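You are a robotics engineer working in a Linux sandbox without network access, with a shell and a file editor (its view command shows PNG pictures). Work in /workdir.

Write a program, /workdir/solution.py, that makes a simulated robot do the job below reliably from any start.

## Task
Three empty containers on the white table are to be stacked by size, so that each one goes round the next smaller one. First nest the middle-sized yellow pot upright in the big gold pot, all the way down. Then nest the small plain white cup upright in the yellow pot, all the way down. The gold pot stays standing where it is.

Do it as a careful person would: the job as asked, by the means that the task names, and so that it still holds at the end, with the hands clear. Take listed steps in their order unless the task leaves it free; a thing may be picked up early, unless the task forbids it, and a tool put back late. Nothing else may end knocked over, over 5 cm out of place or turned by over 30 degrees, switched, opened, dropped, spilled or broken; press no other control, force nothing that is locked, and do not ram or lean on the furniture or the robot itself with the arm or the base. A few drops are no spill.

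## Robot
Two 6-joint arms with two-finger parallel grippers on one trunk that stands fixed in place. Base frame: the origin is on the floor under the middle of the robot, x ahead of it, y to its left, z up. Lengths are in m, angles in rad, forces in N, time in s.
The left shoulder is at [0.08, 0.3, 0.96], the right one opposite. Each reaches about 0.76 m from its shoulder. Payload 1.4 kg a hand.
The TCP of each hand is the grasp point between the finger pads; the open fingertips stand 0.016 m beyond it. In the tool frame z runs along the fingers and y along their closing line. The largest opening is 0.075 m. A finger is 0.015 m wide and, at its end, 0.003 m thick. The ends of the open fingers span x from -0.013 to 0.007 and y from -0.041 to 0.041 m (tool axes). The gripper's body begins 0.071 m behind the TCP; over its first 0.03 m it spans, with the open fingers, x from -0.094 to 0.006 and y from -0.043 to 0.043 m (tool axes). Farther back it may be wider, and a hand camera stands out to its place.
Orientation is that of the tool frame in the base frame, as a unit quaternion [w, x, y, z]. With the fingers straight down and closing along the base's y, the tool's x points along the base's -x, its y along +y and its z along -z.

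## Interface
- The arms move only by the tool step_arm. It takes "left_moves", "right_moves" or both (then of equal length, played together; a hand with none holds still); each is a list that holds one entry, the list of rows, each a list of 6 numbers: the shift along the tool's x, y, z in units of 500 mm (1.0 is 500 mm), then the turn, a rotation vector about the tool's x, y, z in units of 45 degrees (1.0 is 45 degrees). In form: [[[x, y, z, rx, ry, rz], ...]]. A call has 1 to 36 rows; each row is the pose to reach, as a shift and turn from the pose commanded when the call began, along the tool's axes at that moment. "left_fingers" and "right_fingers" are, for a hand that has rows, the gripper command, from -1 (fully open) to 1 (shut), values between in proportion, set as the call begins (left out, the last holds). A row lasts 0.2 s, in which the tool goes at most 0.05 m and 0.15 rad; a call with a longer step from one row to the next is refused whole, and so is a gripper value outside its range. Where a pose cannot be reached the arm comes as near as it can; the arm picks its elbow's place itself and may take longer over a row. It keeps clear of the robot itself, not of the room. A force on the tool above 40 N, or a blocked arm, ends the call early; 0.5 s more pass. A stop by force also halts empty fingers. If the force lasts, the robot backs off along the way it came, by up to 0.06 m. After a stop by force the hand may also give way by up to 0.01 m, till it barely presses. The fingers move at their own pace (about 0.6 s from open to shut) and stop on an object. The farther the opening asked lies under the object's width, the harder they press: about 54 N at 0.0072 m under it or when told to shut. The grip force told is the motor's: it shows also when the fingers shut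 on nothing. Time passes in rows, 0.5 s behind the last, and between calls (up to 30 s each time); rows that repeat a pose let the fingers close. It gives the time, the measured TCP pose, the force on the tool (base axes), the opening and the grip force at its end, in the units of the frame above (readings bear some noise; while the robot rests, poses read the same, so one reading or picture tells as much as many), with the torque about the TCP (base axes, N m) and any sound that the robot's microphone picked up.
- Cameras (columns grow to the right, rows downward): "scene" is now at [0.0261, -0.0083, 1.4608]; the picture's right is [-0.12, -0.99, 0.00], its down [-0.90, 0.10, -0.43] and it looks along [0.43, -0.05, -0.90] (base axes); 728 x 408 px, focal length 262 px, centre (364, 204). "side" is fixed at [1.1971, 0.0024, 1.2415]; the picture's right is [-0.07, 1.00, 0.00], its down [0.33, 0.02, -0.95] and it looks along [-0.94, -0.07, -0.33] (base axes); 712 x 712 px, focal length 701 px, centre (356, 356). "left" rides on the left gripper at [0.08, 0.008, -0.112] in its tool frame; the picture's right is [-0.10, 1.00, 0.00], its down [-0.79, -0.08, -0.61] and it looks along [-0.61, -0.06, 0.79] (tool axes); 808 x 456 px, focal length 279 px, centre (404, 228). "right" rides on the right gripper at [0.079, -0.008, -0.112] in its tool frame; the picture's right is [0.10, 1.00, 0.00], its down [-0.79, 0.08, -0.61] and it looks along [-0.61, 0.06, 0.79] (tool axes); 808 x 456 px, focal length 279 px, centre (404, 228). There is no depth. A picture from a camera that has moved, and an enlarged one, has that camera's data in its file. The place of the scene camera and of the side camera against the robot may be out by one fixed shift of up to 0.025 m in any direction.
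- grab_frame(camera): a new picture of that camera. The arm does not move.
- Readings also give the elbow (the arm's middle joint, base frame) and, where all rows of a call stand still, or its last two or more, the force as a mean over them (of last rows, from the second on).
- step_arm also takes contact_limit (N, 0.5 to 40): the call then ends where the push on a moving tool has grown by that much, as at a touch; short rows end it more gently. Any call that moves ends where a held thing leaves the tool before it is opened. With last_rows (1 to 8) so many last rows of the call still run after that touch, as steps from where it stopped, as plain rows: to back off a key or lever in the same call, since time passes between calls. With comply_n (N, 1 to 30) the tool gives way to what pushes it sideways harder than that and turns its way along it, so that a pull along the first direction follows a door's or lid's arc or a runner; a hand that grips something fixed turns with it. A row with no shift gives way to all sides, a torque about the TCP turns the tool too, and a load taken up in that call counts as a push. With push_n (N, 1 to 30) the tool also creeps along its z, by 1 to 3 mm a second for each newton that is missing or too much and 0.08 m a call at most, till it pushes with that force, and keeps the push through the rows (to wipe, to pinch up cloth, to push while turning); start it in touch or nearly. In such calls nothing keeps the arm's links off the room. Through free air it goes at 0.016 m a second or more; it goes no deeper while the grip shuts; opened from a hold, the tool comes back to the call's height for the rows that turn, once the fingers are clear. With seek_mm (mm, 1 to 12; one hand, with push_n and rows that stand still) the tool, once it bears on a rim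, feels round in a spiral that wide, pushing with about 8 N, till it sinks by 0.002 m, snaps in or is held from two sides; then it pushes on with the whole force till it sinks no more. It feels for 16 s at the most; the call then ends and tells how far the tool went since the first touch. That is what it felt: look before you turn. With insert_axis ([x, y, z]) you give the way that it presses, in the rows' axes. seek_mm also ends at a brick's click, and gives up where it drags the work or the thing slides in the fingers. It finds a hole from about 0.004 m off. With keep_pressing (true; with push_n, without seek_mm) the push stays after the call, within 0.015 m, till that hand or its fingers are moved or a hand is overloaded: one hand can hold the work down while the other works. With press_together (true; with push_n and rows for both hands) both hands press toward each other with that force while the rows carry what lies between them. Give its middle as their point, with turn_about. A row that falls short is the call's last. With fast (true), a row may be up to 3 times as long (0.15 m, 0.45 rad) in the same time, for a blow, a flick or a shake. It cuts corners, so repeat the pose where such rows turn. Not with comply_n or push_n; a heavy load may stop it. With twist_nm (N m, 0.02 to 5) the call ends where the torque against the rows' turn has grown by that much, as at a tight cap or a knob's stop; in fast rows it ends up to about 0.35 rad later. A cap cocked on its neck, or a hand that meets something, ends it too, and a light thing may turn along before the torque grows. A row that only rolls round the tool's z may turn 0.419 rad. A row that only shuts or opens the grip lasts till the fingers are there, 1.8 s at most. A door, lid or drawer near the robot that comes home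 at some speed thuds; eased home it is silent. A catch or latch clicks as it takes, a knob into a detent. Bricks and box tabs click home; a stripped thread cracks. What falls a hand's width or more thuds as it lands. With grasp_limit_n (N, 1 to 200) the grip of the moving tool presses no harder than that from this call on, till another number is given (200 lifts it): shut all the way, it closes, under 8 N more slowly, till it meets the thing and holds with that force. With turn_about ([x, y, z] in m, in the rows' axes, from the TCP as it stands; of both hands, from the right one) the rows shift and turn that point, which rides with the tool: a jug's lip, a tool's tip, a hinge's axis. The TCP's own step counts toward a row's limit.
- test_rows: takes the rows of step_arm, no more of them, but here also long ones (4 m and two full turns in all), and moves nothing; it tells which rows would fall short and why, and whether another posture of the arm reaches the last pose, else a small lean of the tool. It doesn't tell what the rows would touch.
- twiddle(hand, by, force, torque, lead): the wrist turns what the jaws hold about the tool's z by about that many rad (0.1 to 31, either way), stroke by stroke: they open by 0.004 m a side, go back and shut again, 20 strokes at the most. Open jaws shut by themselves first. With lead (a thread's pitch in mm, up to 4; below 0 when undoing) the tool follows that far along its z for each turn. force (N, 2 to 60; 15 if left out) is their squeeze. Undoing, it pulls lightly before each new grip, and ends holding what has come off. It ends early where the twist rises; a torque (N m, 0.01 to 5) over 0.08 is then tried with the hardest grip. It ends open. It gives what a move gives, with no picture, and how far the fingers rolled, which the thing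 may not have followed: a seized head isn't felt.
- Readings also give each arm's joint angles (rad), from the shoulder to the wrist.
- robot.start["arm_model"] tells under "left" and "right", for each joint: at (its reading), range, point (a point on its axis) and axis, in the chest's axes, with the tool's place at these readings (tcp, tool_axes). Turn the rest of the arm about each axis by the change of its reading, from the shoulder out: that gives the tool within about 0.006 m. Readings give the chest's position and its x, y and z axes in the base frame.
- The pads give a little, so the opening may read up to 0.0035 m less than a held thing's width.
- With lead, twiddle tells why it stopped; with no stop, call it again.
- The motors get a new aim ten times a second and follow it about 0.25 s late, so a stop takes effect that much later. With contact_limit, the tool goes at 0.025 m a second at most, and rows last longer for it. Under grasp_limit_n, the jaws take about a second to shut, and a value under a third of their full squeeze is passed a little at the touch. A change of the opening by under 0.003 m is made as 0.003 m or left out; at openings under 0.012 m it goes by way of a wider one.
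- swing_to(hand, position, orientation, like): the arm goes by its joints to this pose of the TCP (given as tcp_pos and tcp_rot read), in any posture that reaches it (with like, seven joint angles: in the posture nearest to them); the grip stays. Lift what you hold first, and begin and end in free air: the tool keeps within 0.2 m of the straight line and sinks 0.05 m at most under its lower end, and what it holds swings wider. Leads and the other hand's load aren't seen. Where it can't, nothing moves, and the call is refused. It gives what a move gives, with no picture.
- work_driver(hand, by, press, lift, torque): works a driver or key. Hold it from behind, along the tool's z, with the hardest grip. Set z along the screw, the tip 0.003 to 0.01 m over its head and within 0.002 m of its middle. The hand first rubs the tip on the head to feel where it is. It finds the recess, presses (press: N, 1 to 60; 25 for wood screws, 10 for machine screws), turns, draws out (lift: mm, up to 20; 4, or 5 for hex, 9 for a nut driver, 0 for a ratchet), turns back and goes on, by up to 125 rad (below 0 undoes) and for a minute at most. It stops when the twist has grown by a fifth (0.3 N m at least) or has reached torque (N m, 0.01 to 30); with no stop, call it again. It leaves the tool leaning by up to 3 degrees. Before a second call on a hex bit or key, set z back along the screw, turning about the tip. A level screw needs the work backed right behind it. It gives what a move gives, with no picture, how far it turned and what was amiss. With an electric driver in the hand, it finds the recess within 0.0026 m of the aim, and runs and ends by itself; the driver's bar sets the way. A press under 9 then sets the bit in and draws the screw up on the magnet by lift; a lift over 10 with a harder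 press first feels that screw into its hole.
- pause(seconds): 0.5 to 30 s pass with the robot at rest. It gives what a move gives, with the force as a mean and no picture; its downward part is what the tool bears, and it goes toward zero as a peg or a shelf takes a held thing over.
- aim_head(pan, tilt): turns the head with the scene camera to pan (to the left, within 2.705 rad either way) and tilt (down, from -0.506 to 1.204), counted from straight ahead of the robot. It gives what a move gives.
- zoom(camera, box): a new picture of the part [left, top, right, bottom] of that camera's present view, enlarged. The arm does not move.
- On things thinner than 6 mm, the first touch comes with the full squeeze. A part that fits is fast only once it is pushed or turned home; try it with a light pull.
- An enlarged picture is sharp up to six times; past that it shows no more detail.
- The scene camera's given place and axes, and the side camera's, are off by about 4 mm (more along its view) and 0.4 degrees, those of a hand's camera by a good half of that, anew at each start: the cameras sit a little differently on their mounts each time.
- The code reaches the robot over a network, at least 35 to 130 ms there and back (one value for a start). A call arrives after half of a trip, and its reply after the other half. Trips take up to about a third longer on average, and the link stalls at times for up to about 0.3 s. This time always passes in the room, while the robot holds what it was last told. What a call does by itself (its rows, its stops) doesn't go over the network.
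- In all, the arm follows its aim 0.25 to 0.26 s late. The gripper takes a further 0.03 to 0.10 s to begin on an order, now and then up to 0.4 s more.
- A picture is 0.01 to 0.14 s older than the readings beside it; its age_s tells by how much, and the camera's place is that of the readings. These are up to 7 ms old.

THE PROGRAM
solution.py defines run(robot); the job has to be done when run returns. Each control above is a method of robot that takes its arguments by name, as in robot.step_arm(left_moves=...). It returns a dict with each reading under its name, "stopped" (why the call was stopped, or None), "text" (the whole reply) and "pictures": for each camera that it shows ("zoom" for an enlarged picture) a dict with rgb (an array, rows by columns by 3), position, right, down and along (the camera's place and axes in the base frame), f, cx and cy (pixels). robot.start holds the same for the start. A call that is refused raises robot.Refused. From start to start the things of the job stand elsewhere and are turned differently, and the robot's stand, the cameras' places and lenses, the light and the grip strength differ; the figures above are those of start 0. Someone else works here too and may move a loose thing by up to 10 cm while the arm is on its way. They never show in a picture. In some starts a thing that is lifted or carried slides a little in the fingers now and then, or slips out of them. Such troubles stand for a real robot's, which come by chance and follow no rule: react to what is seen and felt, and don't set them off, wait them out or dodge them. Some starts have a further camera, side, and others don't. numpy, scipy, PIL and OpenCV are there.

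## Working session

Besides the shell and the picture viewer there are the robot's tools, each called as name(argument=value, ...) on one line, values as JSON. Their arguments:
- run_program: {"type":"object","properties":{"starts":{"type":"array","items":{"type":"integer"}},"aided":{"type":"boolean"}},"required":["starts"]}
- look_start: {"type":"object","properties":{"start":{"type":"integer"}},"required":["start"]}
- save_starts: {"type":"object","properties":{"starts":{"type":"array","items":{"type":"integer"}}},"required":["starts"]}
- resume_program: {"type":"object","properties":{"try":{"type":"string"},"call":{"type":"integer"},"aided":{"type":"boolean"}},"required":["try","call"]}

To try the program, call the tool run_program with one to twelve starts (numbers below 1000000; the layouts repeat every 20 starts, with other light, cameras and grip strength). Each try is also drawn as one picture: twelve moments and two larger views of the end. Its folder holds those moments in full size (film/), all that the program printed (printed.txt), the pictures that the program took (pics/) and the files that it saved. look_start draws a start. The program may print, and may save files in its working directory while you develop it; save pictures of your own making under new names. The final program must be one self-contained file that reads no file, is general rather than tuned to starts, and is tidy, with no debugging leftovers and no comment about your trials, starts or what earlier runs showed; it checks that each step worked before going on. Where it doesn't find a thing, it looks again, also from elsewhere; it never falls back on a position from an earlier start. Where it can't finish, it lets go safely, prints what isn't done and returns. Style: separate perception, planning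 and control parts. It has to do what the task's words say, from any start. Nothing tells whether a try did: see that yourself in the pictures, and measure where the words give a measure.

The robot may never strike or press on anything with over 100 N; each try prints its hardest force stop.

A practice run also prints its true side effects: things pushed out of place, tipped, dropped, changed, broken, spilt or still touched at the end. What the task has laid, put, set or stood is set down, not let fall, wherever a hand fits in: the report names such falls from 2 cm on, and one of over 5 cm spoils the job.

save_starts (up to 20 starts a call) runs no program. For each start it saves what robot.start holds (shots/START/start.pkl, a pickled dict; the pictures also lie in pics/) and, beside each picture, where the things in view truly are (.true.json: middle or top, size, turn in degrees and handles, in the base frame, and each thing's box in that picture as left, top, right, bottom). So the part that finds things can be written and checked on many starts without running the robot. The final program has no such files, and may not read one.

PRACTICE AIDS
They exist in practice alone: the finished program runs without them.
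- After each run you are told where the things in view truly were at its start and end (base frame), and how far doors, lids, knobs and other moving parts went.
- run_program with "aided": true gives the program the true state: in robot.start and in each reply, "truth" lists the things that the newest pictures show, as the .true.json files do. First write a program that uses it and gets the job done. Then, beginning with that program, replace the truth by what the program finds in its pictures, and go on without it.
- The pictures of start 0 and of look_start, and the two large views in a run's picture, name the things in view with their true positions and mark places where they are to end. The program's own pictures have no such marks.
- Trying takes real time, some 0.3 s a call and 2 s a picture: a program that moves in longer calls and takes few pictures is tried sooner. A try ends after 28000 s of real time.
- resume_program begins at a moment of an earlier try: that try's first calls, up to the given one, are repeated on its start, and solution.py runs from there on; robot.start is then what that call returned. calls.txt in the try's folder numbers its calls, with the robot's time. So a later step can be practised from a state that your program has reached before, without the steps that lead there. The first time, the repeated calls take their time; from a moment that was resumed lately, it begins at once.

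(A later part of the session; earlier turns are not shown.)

```bash
cd /workdir; ls; ls dev runs; wc -l dev/p*.py; cat dev/p0_head.py; cat dev/p2_plan.py
```

```text
dev
pics
runs
shots
solution.py
start0
tmp
dev:
__pycache__
build.sh
ev.py
h.py
kin.py
lv.py
mont.py
mot.py
old
p0_head.py
p1_per.py
p2_plan.py
p3_ctl.py
p4_job.py
reach.py
shp.py
sol.py
spy.py
t1.py
t10.py
t11.py
t12.py
t13.py
t14.py
t15.py
t16.py
t17.py
t18.py
t19.py
t2.py
t3.py
t4.py
t5.py
t6.py
t7.py
t8.py
t9.py
x.py
x1.py
x2.py

runs:
002_start0
003_start0
004_start10
004_start5
005_start0
005_start1
005_start2
005_start3
005_start4
005_start5
005_start6
005_start7
005_start8
006_start10
006_start11
006_start12
006_start14
006_start15
006_start16
006_start17
006_start19
006_start9
007_start11
008_start15
009_start15
010_start0
010_start1
010_start2
010_start3
011_start10
011_start11
011_start12
011_start14
011_start16
011_start17
011_start19
011_start4
011_start5
011_start7
011_start8
011_start9
012_start1
012_start10
012_start11
012_start15
012_start16
012_start17
012_start6
012_start7
013_start1
013_start10
013_start11
013_start12
013_start15
013_start16
013_start17
013_start19
013_start6
013_start7
014_start21
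014_start22
014_start23
014_start24
014_start26
014_start27
014_start28
014_start29
014_start32
014_start36
014_start37
014_start39
  132 dev/p0_head.py
  308 dev/p1_per.py
  333 dev/p2_plan.py
  201 dev/p3_ctl.py
  264 dev/p4_job.py
 1238 total
"""Nest three containers: the yellow pot in the gold pot, then the white cup in the yellow pot.

A container is held from inside, by spreading the fingers against its rim, so
that no finger has to fit into the narrow gap between two nested walls.  The
head camera finds the containers and guides the nesting, the hand camera
guides the grasp.  What one arm cannot carry all the way is first set down
where it, or the other arm, can take it on.

Lengths are in metres and angles in radians.  A container's place is the
middle of its rim.
"""
from copy import copy
from dataclasses import dataclass, replace
from functools import partial
from itertools import product
from operator import attrgetter, itemgetter

import cv2
import numpy as np
from scipy.ndimage import map_coordinates
from scipy.spatial.transform import Rotation

UP = np.array([0.0, 0.0, 1.0])
SIDES = ("left", "right")
OPENING = 0.075
SLIM = 0.012


@dataclass(frozen=True)
class Shape:
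    """A container: a cut cone that is open at the top."""

    name: str
    radius: float
    foot_radius: float
    height: float
    wall: float
    floor: float
    saturation: tuple


GOLD = Shape("gold pot", 0.0688, 0.0571, 0.115, 0.0023, 0.005, (0.28, 1.0))
YELLOW = Shape("yellow pot", 0.0441, 0.0407, 0.090, 0.0029, 0.005, (0.45, 1.0))
WHITE = Shape("white cup", 0.0353, 0.0293, 0.080, 0.0021, 0.004, (0.0, 0.25))
OUTER = {YELLOW: GOLD, WHITE: YELLOW}


class Trouble(Exception):
    """A step did not work out; the table has to be looked at again."""


def unit(v):
    return v / np.maximum(np.linalg.norm(v, axis=-1, keepdims=True), 1e-12)


def turn(rotvec):
    return Rotation.from_rotvec(rotvec).as_matrix()


def turn_of(matrix):
    return Rotation.from_matrix(matrix).as_rotvec()


def angle_between(a, b):
    return float(np.arctan2(np.linalg.norm(np.cross(a, b)), np.dot(a, b)))


def turn_onto(a, b):
    """The smallest rotation that takes direction a to direction b."""
    return turn(unit(np.cross(a, b)) * angle_between(a, b))


def across(axis):
    """Two unit vectors square to the axis and to each other."""
    first = unit(np.cross(axis, np.eye(3)[np.argmin(np.abs(axis))]))
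    return np.array([first, np.cross(axis, first)])


def level(v):
    return np.array([v[0], v[1], 0.0])


def apart(a, b):
    """Horizontal distance."""
    return float(np.hypot(a[0] - b[0], a[1] - b[1]))


@dataclass(frozen=True)
class Vessel:
    """A container at a place; its axis points out of the opening."""

    shape: Shape
    rim: np.ndarray
    axis: np.ndarray
    match: float = 0.0

    @property
    def foot(self):
        return self.rim - self.shape.height * self.axis

    @property
    def seat(self):
        """The middle of its floor, inside."""
        return self.foot + self.shape.floor * self.axis

    @property
    def middle(self):
        return (self.rim + self.foot) / 2

    @property
    def lean(self):
        return angle_between(self.axis, UP)

    def moved(self, shift, rotation=np.eye(3)):
        return replace(self, rim=rotation @ self.rim + shift, axis=rotation @ self.axis)

    def ring(self, middle, radius):
        angles = np.linspace(0.0, 2 * np.pi, 32, endpoint=False)
        return middle + radius * np.column_stack([np.cos(angles), np.sin(angles)]) @ across(self.axis)

    def mouth(self, margin=0.0):
        return self.ring(self.rim, self.shape.radius + margin)

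    def hull(self, margin=0.002):
        return np.vstack([self.ring(self.rim + margin * self.axis, self.shape.radius + margin),
                          self.ring(self.foot - margin * self.axis, self.shape.foot_radius + margin)])


def standing(shape, foot):
    return Vessel(shape, foot + shape.height * UP, UP)


# ---------------------------------------------------------------------------
# Planning
# ---------------------------------------------------------------------------

class Chain:
    """The kinematics of one arm, in the base frame.  A pose is (position, rotation)."""

    def __init__(self, start, side):
        model = start["arm_model"][side]
        chest, origin = np.array(start["chest axes"]).T, np.array(start["chest position"])
        self.live = np.linalg.norm(model["axis"], axis=1) > 0.5
        self.rest = np.array(model["at"])[self.live]
        self.limits = np.array(model["range"])[self.live].T + [[0.02], [-0.02]]
        self.points = np.array(model["point"])[self.live] @ chest.T + origin
        self.axes = unit(np.array(model["axis"])[self.live] @ chest.T)
        self.tcp = chest @ model["tcp"] + origin
        self.tool = Rotation.from_matrix(chest @ np.array(model["tool_axes"]).T).as_matrix()
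        self.base, shoulder, elbow, forearm, yaw, roll = self.points
        wrist = roll + self.axes[5] * ((yaw - roll) @ self.axes[5])
        self.wrist = self.tool.T @ (wrist - self.tcp)
        self.wrist_link = np.linalg.norm(np.cross(self.axes[4], wrist - forearm))
        self.shoulder = apart(shoulder, self.base), shoulder[2]
        self.length = np.linalg.norm(elbow - shoulder) + np.linalg.norm(forearm - elbow)

    def frames(self, joints):
        """The tool's pose, and a point and the axis of each joint."""
        rotation, shift, points, axes = np.eye(3), np.zeros(3), [], []
        for point, axis, step in zip(self.points, self.axes,
                                     turn(self.axes * (joints - self.rest)[:, None])):
            points.append(rotation @ point + shift)
            axes.append(rotation @ axis)
            shift = shift + rotation @ (point - step @ point)
            rotation = rotation @ step
        return (rotation @ self.tcp + shift, rotation @ self.tool), np.array(points), np.array(axes)

    def forward(self, joints):
        return self.frames(joints)[0]

    def inverse(self, pose, joints):
        """Joint angles for the pose, near the given ones, and the error that remains."""
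        for _ in range(40):
            (position, rotation), points, axes = self.frames(joints)
            error = np.r_[pose[0] - position, 0.2 * turn_of(pose[1] @ rotation.T)]
            if np.linalg.norm(error) < 5e-5:
                break
            jacobian = np.vstack([np.cross(axes, position - points).T, 0.2 * axes.T])
            step = jacobian.T @ np.linalg.solve(jacobian @ jacobian.T + 2e-5 * np.eye(6), error)
            joints = np.clip(joints + step / max(1.0, np.abs(step).max() / 0.2), *self.limits)
        return joints, float(np.linalg.norm(error))

    def bearing(self, point):
        return float(np.arctan2(point[1] - self.base[1], point[0] - self.base[0]))

    def slack(self, pose):
        """How far the arm is from being stretched straight; below zero out of reach."""
        wrist = pose[0] + pose[1] @ self.wrist
        outward = unit(level(wrist - self.base))
        along = unit(np.array([pose[1][:, 2] @ outward, pose[1][2, 2]]))
        forearm = np.array([apart(wrist, self.base), wrist[2]]) - self.wrist_link * along
        return self.length - float(np.linalg.norm(forearm - self.shoulder))

    def reaches(self, pose):
        joints = self.rest.copy()
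        joints[0] += (self.bearing(pose[0]) - self.bearing(self.tcp)) * self.axes[0][2]
        return self.inverse(pose, joints)[1] < 1e-3


def box(xs, ys, zs):
    return np.array(list(product(xs, ys, zs)))


def gripper_parts(gap):
    """Corners of the two fingers and of their rail, in the tool frame."""
    finger = np.vstack([box((-0.013, 0.009), (-0.002, 0.006), (0.019,)),
                        box((-0.094, 0.008), (-0.002, 0.032), (-0.062,))]) + [0.0, gap / 2, 0.0]
    return [finger, finger * [1, -1, 1], box((-0.094, 0.006), (-0.055, 0.055), (-0.062, -0.1))]


WRIST_PARTS = [box((-0.08, -0.008), (-0.036, 0.036), (-0.1, -0.2)),
               box((0.07, 0.1), (-0.02, 0.02), (-0.105, -0.135)),
               box((0.0, 0.07), (-0.015, 0.015), (-0.105, -0.135))]
HAND_POINTS = np.vstack([(part[:, None] + part).reshape(-1, 3) / 2
                         for part in gripper_parts(0.065) + WRIST_PARTS])
PLATFORM_CORNER = np.array([0.17, 0.43, 0.89])     # of the robot's own platform
BASE_RADIUS = 0.06

# The farther the tool is tilted from straight down, the farther the arm reaches,
# but the sooner a rim slides off spread fingers.
EASY_TILT = np.radians(28.0)
STEEPEST_SPREAD = {YELLOW: np.radians(45.0), WHITE: np.radians(35.0)}
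SPREAD_TILTS = np.radians([2.0, 12.0, 20.0, 28.0, 31.0, 33.0, 35.0, 38.0, 42.0, 45.0])
PINCH_TILTS = np.radians([42.0, 48.0, 54.0, 60.0, 65.0])
HEADINGS = (0.0, 0.2, -0.2, 0.4, -0.4, 0.6, -0.6, 0.9, -0.9, 1.2, -1.2)
LEAST_SLACK = 0.008
LEAST_ROOM = 0.008
DESK_HEIGHT = 0.76     # where the search begins; the gold pot then tells the height
HEADROOM = 0.03
LIFT = 0.03
HOVER_LEAN, SEAT_LEAN = np.radians([12.0, 5.0])
RELAY_COST, PINCH_COST, HIGH_CARRY_COST = 1.0, 0.8, 0.5


def direction(heading):
    return np.array([np.cos(heading), np.sin(heading), 0.0])


def attitude(heading, tilt):
    """The tool pointing down, tilted toward the heading, with a level closing line."""
    z = direction(heading) * np.sin(tilt) - UP * np.cos(tilt)
    y = np.cross(UP, direction(heading))
    return np.column_stack([np.cross(y, z), y, z])


@dataclass(frozen=True)
class Grip(Vessel):
    """A container in the tool frame: on spread fingers, or pinched by its wall."""

    pinched: bool = False

    @property
    def tilt(self):
        return float(np.arctan2(-self.axis[0], -self.axis[2]))

    @property
    def loose_gap(self):
        return 0.03 if self.pinched else SLIM

    @property
    def tight_gap(self):
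        return 0.0 if self.pinched else OPENING


def spread_grip(shape, tilt):
    axis = attitude(0.0, tilt).T @ UP
    depth = np.interp(tilt, np.radians([28.0, 45.0]), [0.008, 0.005])
    return Grip(shape, depth * axis, axis)


def pinch_grip(shape, tilt, side):
    axis = attitude(0.0, tilt).T @ UP
    return Grip(shape, 0.007 * axis + [0.0, side * (shape.radius - 0.004), 0.0], axis, pinched=True)


def ways_to_hold(arms, shape):
    """(Cost, arm, grip) for each way of holding the container, the cheapest first."""
    steepest = STEEPEST_SPREAD[shape]
    grips = [(((tilt - EASY_TILT) / 0.35) ** 2 + (max(tilt - steepest + 0.07, 0.0) / 0.1) ** 2,
              spread_grip(shape, tilt)) for tilt in SPREAD_TILTS if tilt <= steepest]
    grips += [(PINCH_COST + ((tilt - PINCH_TILTS[0]) / 0.5) ** 2, pinch_grip(shape, tilt, side))
              for tilt in PINCH_TILTS for side in (1, -1)]
    return sorted(((cost, arm, grip) for cost, grip in grips for arm in arms), key=itemgetter(0))


def tool_pose(grip, foot, heading, lean=0.0):
    """The pose that puts the gripped container's foot there, upright but for the lean."""
    rotation = attitude(heading, grip.tilt)
    swing = turn(-lean * rotation[:, 1])
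    rotation = swing @ turn_onto(rotation @ grip.axis, UP) @ rotation
    return foot - rotation @ grip.foot, rotation


def reachable_pose(arm, grip, foot, heading):
    """The most upright such pose that the arm reaches."""
    for lean in np.linspace(0.0, 0.45, 31):
        pose = tool_pose(grip, foot, heading, lean)
        if arm.slack(pose) >= LEAST_SLACK:
            break
    return pose


def straight_way(arm, grip, start, end, start_heading, end_heading):
    """Poses that take the gripped container's foot along a straight line."""
    count = int(np.linalg.norm(end - start) / 0.04) + 1
    return [reachable_pose(arm, grip, start + share * (end - start),
                           start_heading + share * (end_heading - start_heading))
            for share in np.arange(1, count + 1) / count]


def room(arm, pose, obstacles):
    """The hand's least distance from the containers, the robot's platform and the arm's base."""
    points = pose[0] + HAND_POINTS @ pose[1].T
    least = min((np.abs(points) - PLATFORM_CORNER).max(1).min(),
                np.linalg.norm((points - arm.chain.base)[:, :2], axis=1).min() - BASE_RADIUS)
    for other in obstacles:
        beside = np.linalg.norm((points - other.rim)[:, :2], axis=1) - other.shape.radius
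        least = min(least, np.maximum(beside, points[:, 2] - other.rim[2]).min())
    return least


def shortfall(value, plenty):
    return (1.5 * max(1.0 - value / plenty, 0.0)) ** 2


def stance(arm, grip, foot, obstacles, lift=LIFT, lean=0.0):
    """(Cost, heading) of the best way to have the container there, and `lift` above it."""
    options = []
    for offset in HEADINGS:
        heading = arm.chain.bearing(foot) + offset
        upright, leaning = tool_pose(grip, foot, heading), tool_pose(grip, foot, heading, lean)
        above = tool_pose(grip, foot + lift * UP, heading, lean + HOVER_LEAN)
        slack = min(arm.slack(leaning), arm.slack(above))
        if slack < -0.02 and offset == 0.0:
            break
        free = room(arm, upright, obstacles) if slack >= LEAST_SLACK else 0.0
        if free >= LEAST_ROOM:
            cost = offset ** 2 + shortfall(arm.slack(upright), 0.03) + shortfall(free, 0.035)
            options.append((cost, heading, leaning))
    for cost, heading, pose in sorted(options, key=itemgetter(0)):
        if arm.reaches(pose):
            return cost, heading
    return np.inf, None


@dataclass(frozen=True)
class Scene:
    """What is known of the table: the containers that stand on it, and places that are on it."""

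    vessels: dict
    places: list

    @property
    def table(self):
        return self.vessels[GOLD].foot[2] if GOLD in self.vessels else DESK_HEIGHT

    @property
    def clear_height(self):
        return self.table + GOLD.height + HEADROOM

    def others(self, *shapes):
        return [vessel for shape, vessel in self.vessels.items() if shape not in shapes]

    def without(self, shape):
        return replace(self, vessels={vessel.shape: vessel for vessel in self.others(shape)})

    def is_nested(self, shape):
        inner, outer = self.vessels.get(shape), self.vessels.get(OUTER[shape])
        return bool(inner and outer and inner.lean < 0.12
                    and apart(inner.rim, outer.rim) < outer.shape.radius - shape.radius + 0.004
                    and abs(inner.foot[2] - outer.seat[2]) < 0.012)

    def undone(self):
        """The containers that are still to be nested, in their order."""
        return [shape for shape in OUTER if not self.is_nested(shape)]

    def leeway(self, shape, place):
        """How far a container at this place would be from the others."""
        return min(apart(place, other.rim) - shape.radius - other.shape.radius
                   for other in self.others(shape))

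    def free_spots(self, shape):
        """Spots between the places where containers have stood, clear of the others."""
        spots = [level(np.dot(shares, self.places) / 6) + self.table * UP
                 for shares in product(range(7), repeat=len(self.places)) if sum(shares) == 6]
        return [spot for spot in spots if self.leeway(shape, spot) > 0.03]


@dataclass(frozen=True)
class Leg:
    """One carry by one arm, at a height: into the next container if `nests`, else onto the table."""

    arm: object
    grip: Grip
    from_heading: float
    to_heading: float
    height: float
    foot: np.ndarray
    nests: bool
    cost: float


def passes_low(leg, scene, origin):
    """Whether the carry can stay just over the table without meeting anything."""
    start, end = (level(place) + (scene.table + LIFT) * UP for place in (origin, leg.foot))
    shape = leg.grip.shape
    if origin[2] > start[2] + LIFT:
        return False
    return all(room(leg.arm, pose, scene.others(shape)) > 0.015
               and scene.leeway(shape, leg.grip.moved(*pose).rim) > 0.025
               for pose in straight_way(leg.arm, leg.grip, start, end, leg.from_heading, leg.to_heading))


def nest_stance(arm, grip, scene):
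    """(Foot, cost, heading) for putting the container into the next one, a little on the near side."""
    shape, outer = grip.shape, scene.vessels[OUTER[grip.shape]]
    play = outer.shape.foot_radius - outer.shape.wall - shape.foot_radius
    foot = outer.seat - 0.35 * play * direction(arm.chain.bearing(outer.seat))
    if grip.pinched:
        return foot, np.inf, None
    return foot, *stance(arm, grip, foot, scene.others(shape, GOLD, outer.shape),
                         scene.clear_height - foot[2], SEAT_LEAN * (2 if grip is arm.load else 1))


def best_leg(ways, scene, origin, spot, limit=np.inf):
    """The cheapest carry under the limit from the origin to a spot, or with None into the nest."""
    best = None
    for cost, arm, grip in ways:
        if cost >= limit:
            break
        others = scene.others(grip.shape)
        foot, effort, end = (nest_stance(arm, grip, scene) if spot is None
                             else (spot, *stance(arm, grip, spot, others)))
        if cost + effort >= limit:
            continue
        taking, start = (0.0, arm.heading) if grip is arm.load else stance(arm, grip, origin, others)
        leg = Leg(arm, grip, start, end, scene.clear_height, foot, spot is None, cost + effort + taking)
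        if leg.cost < limit and not leg.nests:
            leg = (replace(leg, height=scene.table + LIFT) if passes_low(leg, scene, origin)
                   else replace(leg, cost=leg.cost + HIGH_CARRY_COST * (3 if grip.pinched else 1)))
        if leg.cost < limit:
            best, limit = leg, leg.cost
    return best


def plan_leg(ways, arms, scene, origin, direct=True):
    """The next carry toward the nest: straight there if that is easy, else by way of the table."""
    shape = ways[0][2].shape
    best = best_leg(ways, scene, origin, None) if direct else None
    least, later_ways = best.cost if best else np.inf, ways_to_hold(arms, shape)
    for spot in scene.free_spots(shape):
        second = best_leg(later_ways, scene, spot, None, least - RELAY_COST)
        first = second and best_leg(ways, scene, origin, spot, least - RELAY_COST - second.cost)
        if first:
            best, least = first, first.cost + second.cost + RELAY_COST
    return best


def plan_set_down(arm, scene):
    """The easiest carry that puts what the arm holds on the table."""
    legs = [best_leg([(0.0, arm, arm.load)], scene, arm.held.foot, spot)
            for spot in scene.free_spots(arm.load.shape)]
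    return min(filter(None, legs), key=attrgetter("cost"), default=None)
```

```bash
cd /workdir; cat dev/p3_ctl.py; cat dev/p4_job.py
```

```text
# ---------------------------------------------------------------------------
# Control
# ---------------------------------------------------------------------------

BRISK, GENTLE, CREEP = 0.035, 0.02, 0.008     # the longest step of a row
TURN_STEP = 0.11
MOST_ROWS = 36
FRICTION = np.array([3.5, 13.0, 8.0, 7.0, 4.5, 4.5]) * 1e-3     # how far each joint trails its aim
PINCH_FORCE, NO_LIMIT = 25.0, 200.0


def between(poses, marks, at):
    """The pose at a mark on the path through the poses."""
    k = min(int(np.searchsorted(marks, at, side="right")), len(poses) - 1)
    share = (at - marks[k - 1]) / (marks[k] - marks[k - 1])
    (p0, r0), (p1, r1) = poses[k - 1], poses[k]
    return p0 + share * (p1 - p0), r0 @ turn(share * turn_of(r0.T @ r1))


class Arm:
    """One arm, driven in the frame of the head camera.

    The joint readings misplace the hand by some millimetres and degrees.  `offset`
    and `twist` make up for that and are renewed from the hand camera's pictures.
    """

    def __init__(self, rig, side):
        self.rig, self.side = rig, side
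        self.chain = Chain(rig.readings, side)
        self.offset, self.twist = np.zeros(3), np.eye(3)
        self.aim, self.lead = self.joints(), np.zeros(6)
        self.load = None

    def read(self, name):
        return np.array(self.rig.readings[f"{self.side}_{name}"], float)

    def read_pose(self):
        return self.read("tcp_pos"), Rotation.from_quat(np.roll(self.read("tcp_rot"), -1)).as_matrix()

    def joints(self):
        return self.chain.inverse(self.read_pose(), self.read("joint angles")[self.chain.live])[0]

    @property
    def gap(self):
        return float(self.read("finger_gap"))

    @property
    def pose(self):
        position, rotation = self.read_pose()
        return position + self.offset, rotation @ self.twist

    @property
    def heading(self):
        x, y, _ = np.cross(self.pose[1][:, 1], UP)
        return float(np.arctan2(y, x))

    @property
    def held(self):
        return self.load.moved(*self.pose)

    @property
    def holding(self):
        """Whether something keeps the fingers from getting where they were sent."""
        return self.load is not None and abs(self.gap - self.load.tight_gap) > 0.0025

    def to_readings(self, pose):
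        return pose[0] - self.offset, pose[1] @ self.twist.T

    def slack(self, pose):
        return self.chain.slack(self.to_readings(pose))

    def reaches(self, pose):
        return self.chain.reaches(self.to_readings(pose))

    def parts(self):
        """Convex bodies that make up the gripper."""
        position, rotation = self.pose
        return [position + part @ rotation.T for part in gripper_parts(self.gap)]

    def bulk(self):
        """Convex bodies that make up the whole arm."""
        position, rotation = self.pose
        joints = self.chain.frames(self.joints())[1] + self.offset
        ball = 0.04 * np.vstack([np.eye(3), -np.eye(3), unit(box(*[(-1.0, 1.0)] * 3))])
        links = [np.vstack([a + ball, b + ball]) for a, b in zip(joints[1:4], joints[2:5])]
        wrist = [position + part @ rotation.T for part in WRIST_PARTS]
        return self.parts() + wrist + links

    def corrected(self, picture):
        """A picture of the hand camera, with the camera where it is now believed to be."""
        (read_at, read_as), (position, rotation) = self.read_pose(), self.pose
        change = rotation @ read_as.T
        return dict(picture, position=position + change @ (picture["position"] - read_at),
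                    **{axis: change @ picture[axis] for axis in ("right", "down", "along")})

    def calibrate(self, seen, known):
        """Correct the hand's pose so that a container it has seen comes to be where it is known."""
        position, rotation = self.pose
        change = turn_onto(seen.axis, known.axis)
        self.twist = self.twist @ rotation.T @ change @ rotation
        self.offset = self.offset + known.rim - position - change @ (seen.rim - position)

    def grasped(self, seen):
        position, rotation = self.pose
        self.load = replace(self.load, rim=rotation.T @ (seen.rim - position), axis=rotation.T @ seen.axis)

    def play(self, aims, gap=None, **options):
        """Send joint aims as rows; returns why the robot stopped early, if it did."""
        for first in range(0, len(aims), MOST_ROWS):
            chunk = aims[first:first + MOST_ROWS]
            origin, axes = self.chain.forward(self.aim)
            rows = [np.r_[axes.T @ (position - origin) / 0.5,
                          turn_of(axes.T @ rotation) / (np.pi / 4)].tolist()
                    for position, rotation in map(self.chain.forward, chunk)]
            order = {f"{self.side}_moves": [rows]}
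            if gap is not None:
                order[f"{self.side}_fingers"] = float(1.0 - 2.0 * gap / OPENING)
            stopped = self.rig.act("step_arm", **order, **options)
            if stopped:
                self.aim, self.lead = self.joints(), np.zeros(6)
                return stopped
            self.aim = chunk[-1]
        return None

    def go(self, way, speed=BRISK, gap=None, touching=False):
        """Pass smoothly through the poses, each joint led by as much as friction holds it back."""
        joints, lead, aims = self.aim - self.lead, self.lead, []
        poses = [self.chain.forward(joints)] + [self.to_readings(pose) for pose in way]
        marks = np.cumsum([0.0] + [max(np.linalg.norm(b[0] - a[0]) / speed,
                                       np.linalg.norm(turn_of(a[1].T @ b[1])) / TURN_STEP, 1e-6)
                                   for a, b in zip(poses, poses[1:])])
        for u in np.linspace(0.0, 1.0, max(int(1.5 * marks[-1]) + 2, 3))[1:]:
            reached, error = self.chain.inverse(between(poses, marks, marks[-1] * u * u * (3 - 2 * u)), joints)
            if error > 0.006:
                raise Trouble(f"the {self.side} arm cannot reach its way")
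            joints, lead = reached, np.clip(lead + 8.0 * (reached - joints), -FRICTION, FRICTION)
            aims.append(joints + lead)
        self.lead = lead
        stopped = self.play(aims + aims[-1:], gap)
        if not touching:
            measured = self.joints()
            sliding = np.abs(self.lead) >= FRICTION
            self.lead = np.where(sliding, self.lead, np.clip(self.aim - measured, -FRICTION, FRICTION))
            self.aim = measured + self.lead
        if stopped:
            raise Trouble(stopped)

    def settle(self, way, speed=GENTLE, gap=None):
        """Go, then make up for what is still missing."""
        self.go(way, speed, gap)
        if np.linalg.norm(self.pose[0] - way[-1][0]) > 0.003:
            self.go(way[-1:], CREEP)

    def fingers(self, gap):
        """Move the fingers; they close on a wall only gently."""
        if gap > 0.0:
            self.play([self.aim] * 4, gap, grasp_limit_n=NO_LIMIT)
        else:
            self.play([self.aim] * 7, gap, grasp_limit_n=PINCH_FORCE)


class Rig:
    """The robot with its newest readings and pictures."""

    def __init__(self, robot):
        self.robot, self.readings = robot, robot.start
        self.arms = [Arm(self, side) for side in SIDES]
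        self.overviews = {}

    def call(self, control, **arguments):
        try:
            return getattr(self.robot, control)(**arguments)
        except self.robot.Refused as refusal:
            raise Trouble(f"{control} was refused: {refusal}") from refusal

    def act(self, control, **arguments):
        self.readings = self.call(control, **arguments)
        return self.readings["stopped"]

    def view_of(self, camera, picture):
        if camera in SIDES:
            arm = self.arms[SIDES.index(camera)]
            *fingers, rail = arm.parts()
            return View(arm.corrected(picture), [rail], fingers)
        return View(picture, [part for arm in self.arms for part in arm.bulk()])

    def view(self, camera):
        picture = self.call("grab_frame", camera=camera)["pictures"][camera]
        self.overviews[camera] = self.view_of(camera, picture)
        return self.overviews[camera]

    def close_up(self, camera, point, span=0.24):
        """An enlarged view round a point; the camera must stand as for its last full view."""
        overview = self.overviews[camera]
        share = span * overview.focal / max(overview.depth(point), 0.05) / overview.size[1]
        half = overview.size * np.clip(share, 1 / 6, 1.0) / 2
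        middle = np.clip(overview.project(point), half, overview.size - half)
        frame = [int(x) for x in np.r_[middle - half, middle + half]]
        return self.view_of(camera, self.call("zoom", camera=camera, box=frame)["pictures"]["zoom"])


# ---------------------------------------------------------------------------
# The job
# ---------------------------------------------------------------------------

HEAD = "scene"
# Pan and tilt of the head, and the bearings of the two arms that clear its view.
LOOKOUTS = [((0.25, 1.0), (0.4, -0.1)), ((-0.2, 0.9), (0.9, -0.5)), ((0.6, 0.9), (-0.1, 0.2))]
MOST_ROUNDS, MOST_SETBACKS = 20, 5


class Job:
    """Rounds of looking at the table and making one carry, until all is nested."""

    def __init__(self, robot):
        self.rig = Rig(robot)
        self.scene = Scene({}, [])
        self.setbacks = 0

    # -- Looking

    def park(self, arm, bearing, tilt=0.7):
        """Take the hand up and back, with what it still holds."""
        if not arm.holding:
            arm.load = None
        position, rotation = arm.pose
        home = level(arm.chain.base) + 0.26 * direction(bearing) + 1.05 * UP
        grip = arm.load or Grip(WHITE, np.zeros(3), rotation.T @ UP)
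        foot = grip.moved(position, rotation).foot
        height = self.scene.clear_height - (0.0 if arm.load else 0.03)
        lifted = level(foot) + max(foot[2], height) * UP
        if lifted[2] > foot[2] + 0.01:
            arm.go(straight_way(arm, grip, foot, lifted, arm.heading, arm.heading), GENTLE)
        if arm.load:
            end = home + 0.06 * direction(bearing) - 0.09 * UP
            arm.go(straight_way(arm, grip, lifted, end, arm.heading, bearing), GENTLE)
        elif (np.linalg.norm(position - home) > 0.03
              or angle_between(rotation[:, 2], attitude(bearing, tilt)[:, 2]) > 0.15):
            arm.go([(home, attitude(bearing, tilt))], gap=SLIM)

    def take_lookout(self, lookout):
        (pan, tilt), bearings = lookout
        for arm, bearing in zip(self.rig.arms, bearings):
            self.park(arm, bearing)
        self.rig.act("aim_head", pan=pan, tilt=tilt)

    def cameras(self, found):
        """Bring the head, then each free hand, to bear on the table; yields the camera."""
        for lookout in LOOKOUTS:
            self.take_lookout(lookout)
            yield HEAD
        self.take_lookout(LOOKOUTS[0])
        for arm, bearing in product(self.rig.arms, (0.4, -0.4)):
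            if not arm.load:
                self.park(arm, bearing, tilt=0.15)
                for known in found.values():
                    seen = locate(self.rig.view(arm.side), known, Doubt(0.03, 0.02, 0.06))
                    if seen.match >= CERTAIN:
                        arm.calibrate(seen, known)
                yield arm.side

    def search(self, camera, wanted, found):
        """Add to `found` what this camera shows better."""
        overview = self.rig.view(camera)
        doubt = Doubt(0.02, 0.02, 0.02 if camera == HEAD else 0.06)
        for shape in wanted:
            if shape != GOLD and shape in found and found[shape].match >= SURE:
                continue
            table = Scene(found, []).table
            seen, view = find_standing(overview, partial(self.rig.close_up, camera), shape, table, doubt)
            if seen is None:
                continue
            for vessel in [seen] + (contents(view, seen) if shape == GOLD else []):
                match = found[vessel.shape].match if vessel.shape in found else 0.0
                if vessel.shape in wanted and match < min(vessel.match, SURE):
                    found[vessel.shape] = vessel

    def survey(self):
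        """Find all containers that are not in a hand."""
        held = [arm.load.shape for arm in self.rig.arms if arm.holding]
        wanted, found, looks = [shape for shape in (GOLD, YELLOW, WHITE) if shape not in held], {}, 0
        for looks, camera in enumerate(self.cameras(found), 1):
            self.search(camera, wanted, found)
            if all(shape in found and found[shape].match >= SURE for shape in wanted):
                break
        if looks > 1:
            self.take_lookout(LOOKOUTS[0])
            self.rig.view(HEAD)
        if GOLD in found:
            self.scene = replace(self.scene, vessels=found)
        if len(found) < len(wanted):
            raise Trouble("cannot find the " + " or the ".join(s.name for s in wanted if s not in found))
        if not self.scene.places:
            self.scene = replace(self.scene, places=[vessel.foot for vessel in found.values()])

    def sight(self, arm, vessel, doubt, tolerance):
        """See with the hand camera that the container is in its place, and where the hand is."""
        seen = locate(self.rig.view(arm.side), vessel, doubt)
        if seen.match < PLAUSIBLE or apart(seen.rim, vessel.rim) > tolerance:
            raise Trouble(f"the {vessel.shape.name} is not where it was")
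        arm.calibrate(seen, vessel)

    def check_load(self, arm):
        """Make sure that the container is held, and see how."""
        if not arm.holding:
            raise Trouble(f"the {arm.load.shape.name} is not in the hand")
        seen = find_load(self.rig.view(arm.side), arm.held)
        if seen:
            arm.grasped(seen)

    def watch_load(self, arm):
        """See with the head where the held container is."""
        held = arm.held
        seen = locate(self.rig.close_up(HEAD, held.middle), held, Doubt(0.012, 0.008, 0.04), 0.35)
        if seen.match >= SURE:
            arm.calibrate(held, seen)

    def watch_nesting(self, arm, doubt):
        """See where the held container is against the gold pot, with the head or else the hand."""
        held, gold = arm.held, self.scene.vessels[GOLD]
        view = self.rig.close_up(HEAD, (held.middle + gold.rim) / 2, 0.27)
        pot = locate(view.without(held.hull(0.01)), gold, Doubt(0.003, 0.003, 0.01), 0.3)
        if pot.match >= PLAUSIBLE and apart(pot.rim, gold.rim) < 0.012:
            for outer in self.scene.others():
                if apart(outer.rim, gold.rim) < GOLD.radius:
                    view = view.past(outer)
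            seen = locate(view, held, doubt, 0.3)
            if seen.match >= SURE:
                arm.calibrate(held, seen.moved(gold.rim - pot.rim))
                return
        pot = locate(self.rig.view(arm.side).without(held.hull(0.004)), gold, doubt, 0.2)
        if pot.match < FAINT or apart(pot.rim, gold.rim) > 0.04:
            raise Trouble("the gold pot is not where it was")
        arm.calibrate(pot, gold)

    # -- Handling

    def plan(self, ways, origin, direct=True):
        leg = plan_leg(ways, self.rig.arms, self.scene, origin, direct)
        if leg is None:
            raise Trouble(f"there is no way to bring the {ways[0][2].shape.name} to its place")
        return leg

    def fetch(self, vessel):
        """Take the container and lift it off the table; returns the arm."""
        shape, foot = vessel.shape, vessel.foot
        leg = self.plan(ways_to_hold(self.rig.arms, shape), foot)
        arm, high = leg.arm, self.scene.clear_height + 0.03 - vessel.rim[2]

        def over(height, back=0.0):
            place = foot + height * UP - back * direction(leg.from_heading)
            return reachable_pose(arm, leg.grip, place, leg.from_heading)

        arm.go([over(high + 0.02, back=0.05)], gap=SLIM)
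        # A large offset counts as the arm's own only after a second look at the table.
        self.sight(arm, vessel, Doubt(0.02, 0.012, 0.06), 0.06 if self.setbacks else 0.025)
        leg = self.plan(ways_to_hold([arm], shape), foot)
        arm.settle([over(high), over(0.035)], gap=leg.grip.loose_gap)
        self.sight(arm, vessel, Doubt(0.008, 0.006, 0.04), 0.024)
        for _ in range(3):
            arm.settle([over(0.0)], CREEP)
            self.sight(arm, vessel, Doubt(0.004, 0.004, 0.025), 0.012)
            if np.linalg.norm(arm.pose[0] - over(0.0)[0]) < 0.003:
                break
        arm.load = leg.grip
        arm.fingers(leg.grip.tight_gap)
        if not arm.holding:
            raise Trouble(f"the fingers missed the {shape.name}")
        self.scene = self.scene.without(shape)
        arm.settle([over(LIFT)], CREEP)
        self.check_load(arm)
        return arm

    def carry(self, leg):
        """Bring the held container over its goal."""
        arm, foot = leg.arm, leg.arm.held.foot
        lifted, above = (level(place) + leg.height * UP for place in (foot, leg.foot))
        way = (straight_way(arm, arm.load, foot, lifted, arm.heading, arm.heading)
               + straight_way(arm, arm.load, lifted, above, arm.heading, leg.to_heading))
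        if not leg.nests:
            way += straight_way(arm, arm.load, above, leg.foot + LIFT * UP, leg.to_heading, leg.to_heading)
        arm.go(way, GENTLE)
        self.check_load(arm)

    def lower(self, leg):
        """Lower the held container until it stands, lining it up with its nest on the way."""
        arm, shape = leg.arm, leg.grip.shape

        def over(height):
            return reachable_pose(arm, arm.load, level(leg.foot) + height * UP, leg.to_heading)

        if leg.nests:
            self.watch_nesting(arm, Doubt(0.012, 0.008, 0.04))
            rim = self.scene.vessels[OUTER[shape]].rim[2]
            for height in (rim + 0.012, rim - 0.02):
                for _ in range(3):
                    arm.go([over(height)], CREEP)
                    self.watch_nesting(arm, Doubt(0.004, 0.004, 0.02))
                    if apart(arm.held.foot, leg.foot) < 0.005:
                        break
                if apart(arm.held.foot, leg.foot) > 0.011:
                    raise Trouble(f"the {shape.name} does not line up with its nest")
        else:
            self.watch_load(arm)
        arm.go([over(leg.foot[2] + 0.02), over(leg.foot[2] - 0.004)], CREEP, touching=True)
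        if arm.held.foot[2] > leg.foot[2] + 0.018:
            raise Trouble(f"the {shape.name} does not go all the way down")

    def let_go(self, leg):
        """Loosen the fingers, rocking the hand a little if they are caught."""
        arm, grip = leg.arm, leg.arm.load
        down = reachable_pose(arm, grip, leg.foot, leg.to_heading)
        for _ in range(10):
            arm.fingers(grip.loose_gap)
            if abs(arm.gap - grip.loose_gap) < 0.005:
                arm.load = None
                return
            arm.go([tool_pose(grip, leg.foot, leg.to_heading, 2 * SEAT_LEAN), down], CREEP, touching=True)
        arm.fingers(grip.tight_gap)
        raise Trouble(f"the fingers do not come free of the {grip.shape.name}")

    def deliver(self, leg):
        self.carry(leg)
        self.lower(leg)
        self.let_go(leg)

    def advance(self, shape):
        """Make one carry; a held container that has failed twice is set down to be taken anew."""
        arm = next((arm for arm in self.rig.arms if arm.load), None)
        direct = arm is None or self.setbacks < 2
        arm = arm or self.fetch(self.scene.vessels[shape])
        self.deliver(self.plan([(0.0, arm, arm.load)], arm.held.foot, direct))

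    def withdraw(self):
        """Set down whatever is still held and take the hands away."""
        for arm, bearing in zip(self.rig.arms, LOOKOUTS[0][1]):
            try:
                leg = arm.holding and plan_set_down(arm, self.scene)
                if leg:
                    self.deliver(leg)
                self.park(arm, bearing)
            except Trouble as trouble:
                print(f"The {arm.side} hand could not withdraw: {trouble}.")

    def run(self):
        for _ in range(MOST_ROUNDS):
            try:
                self.survey()
                if not self.scene.undone():
                    print("Done: the white cup stands in the yellow pot, and that in the gold pot.")
                    return
                self.advance(self.scene.undone()[0])
                self.setbacks = 0
            except Trouble as trouble:
                print(f"Setback: {trouble}.")
                self.setbacks += 1
                if self.setbacks == MOST_SETBACKS:
                    break
        self.withdraw()
        for shape in self.scene.undone():
            print(f"Not done: the {shape.name} was not seen to stand in the {OUTER[shape].name}.")


def run(robot):
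    Job(robot).run()
```

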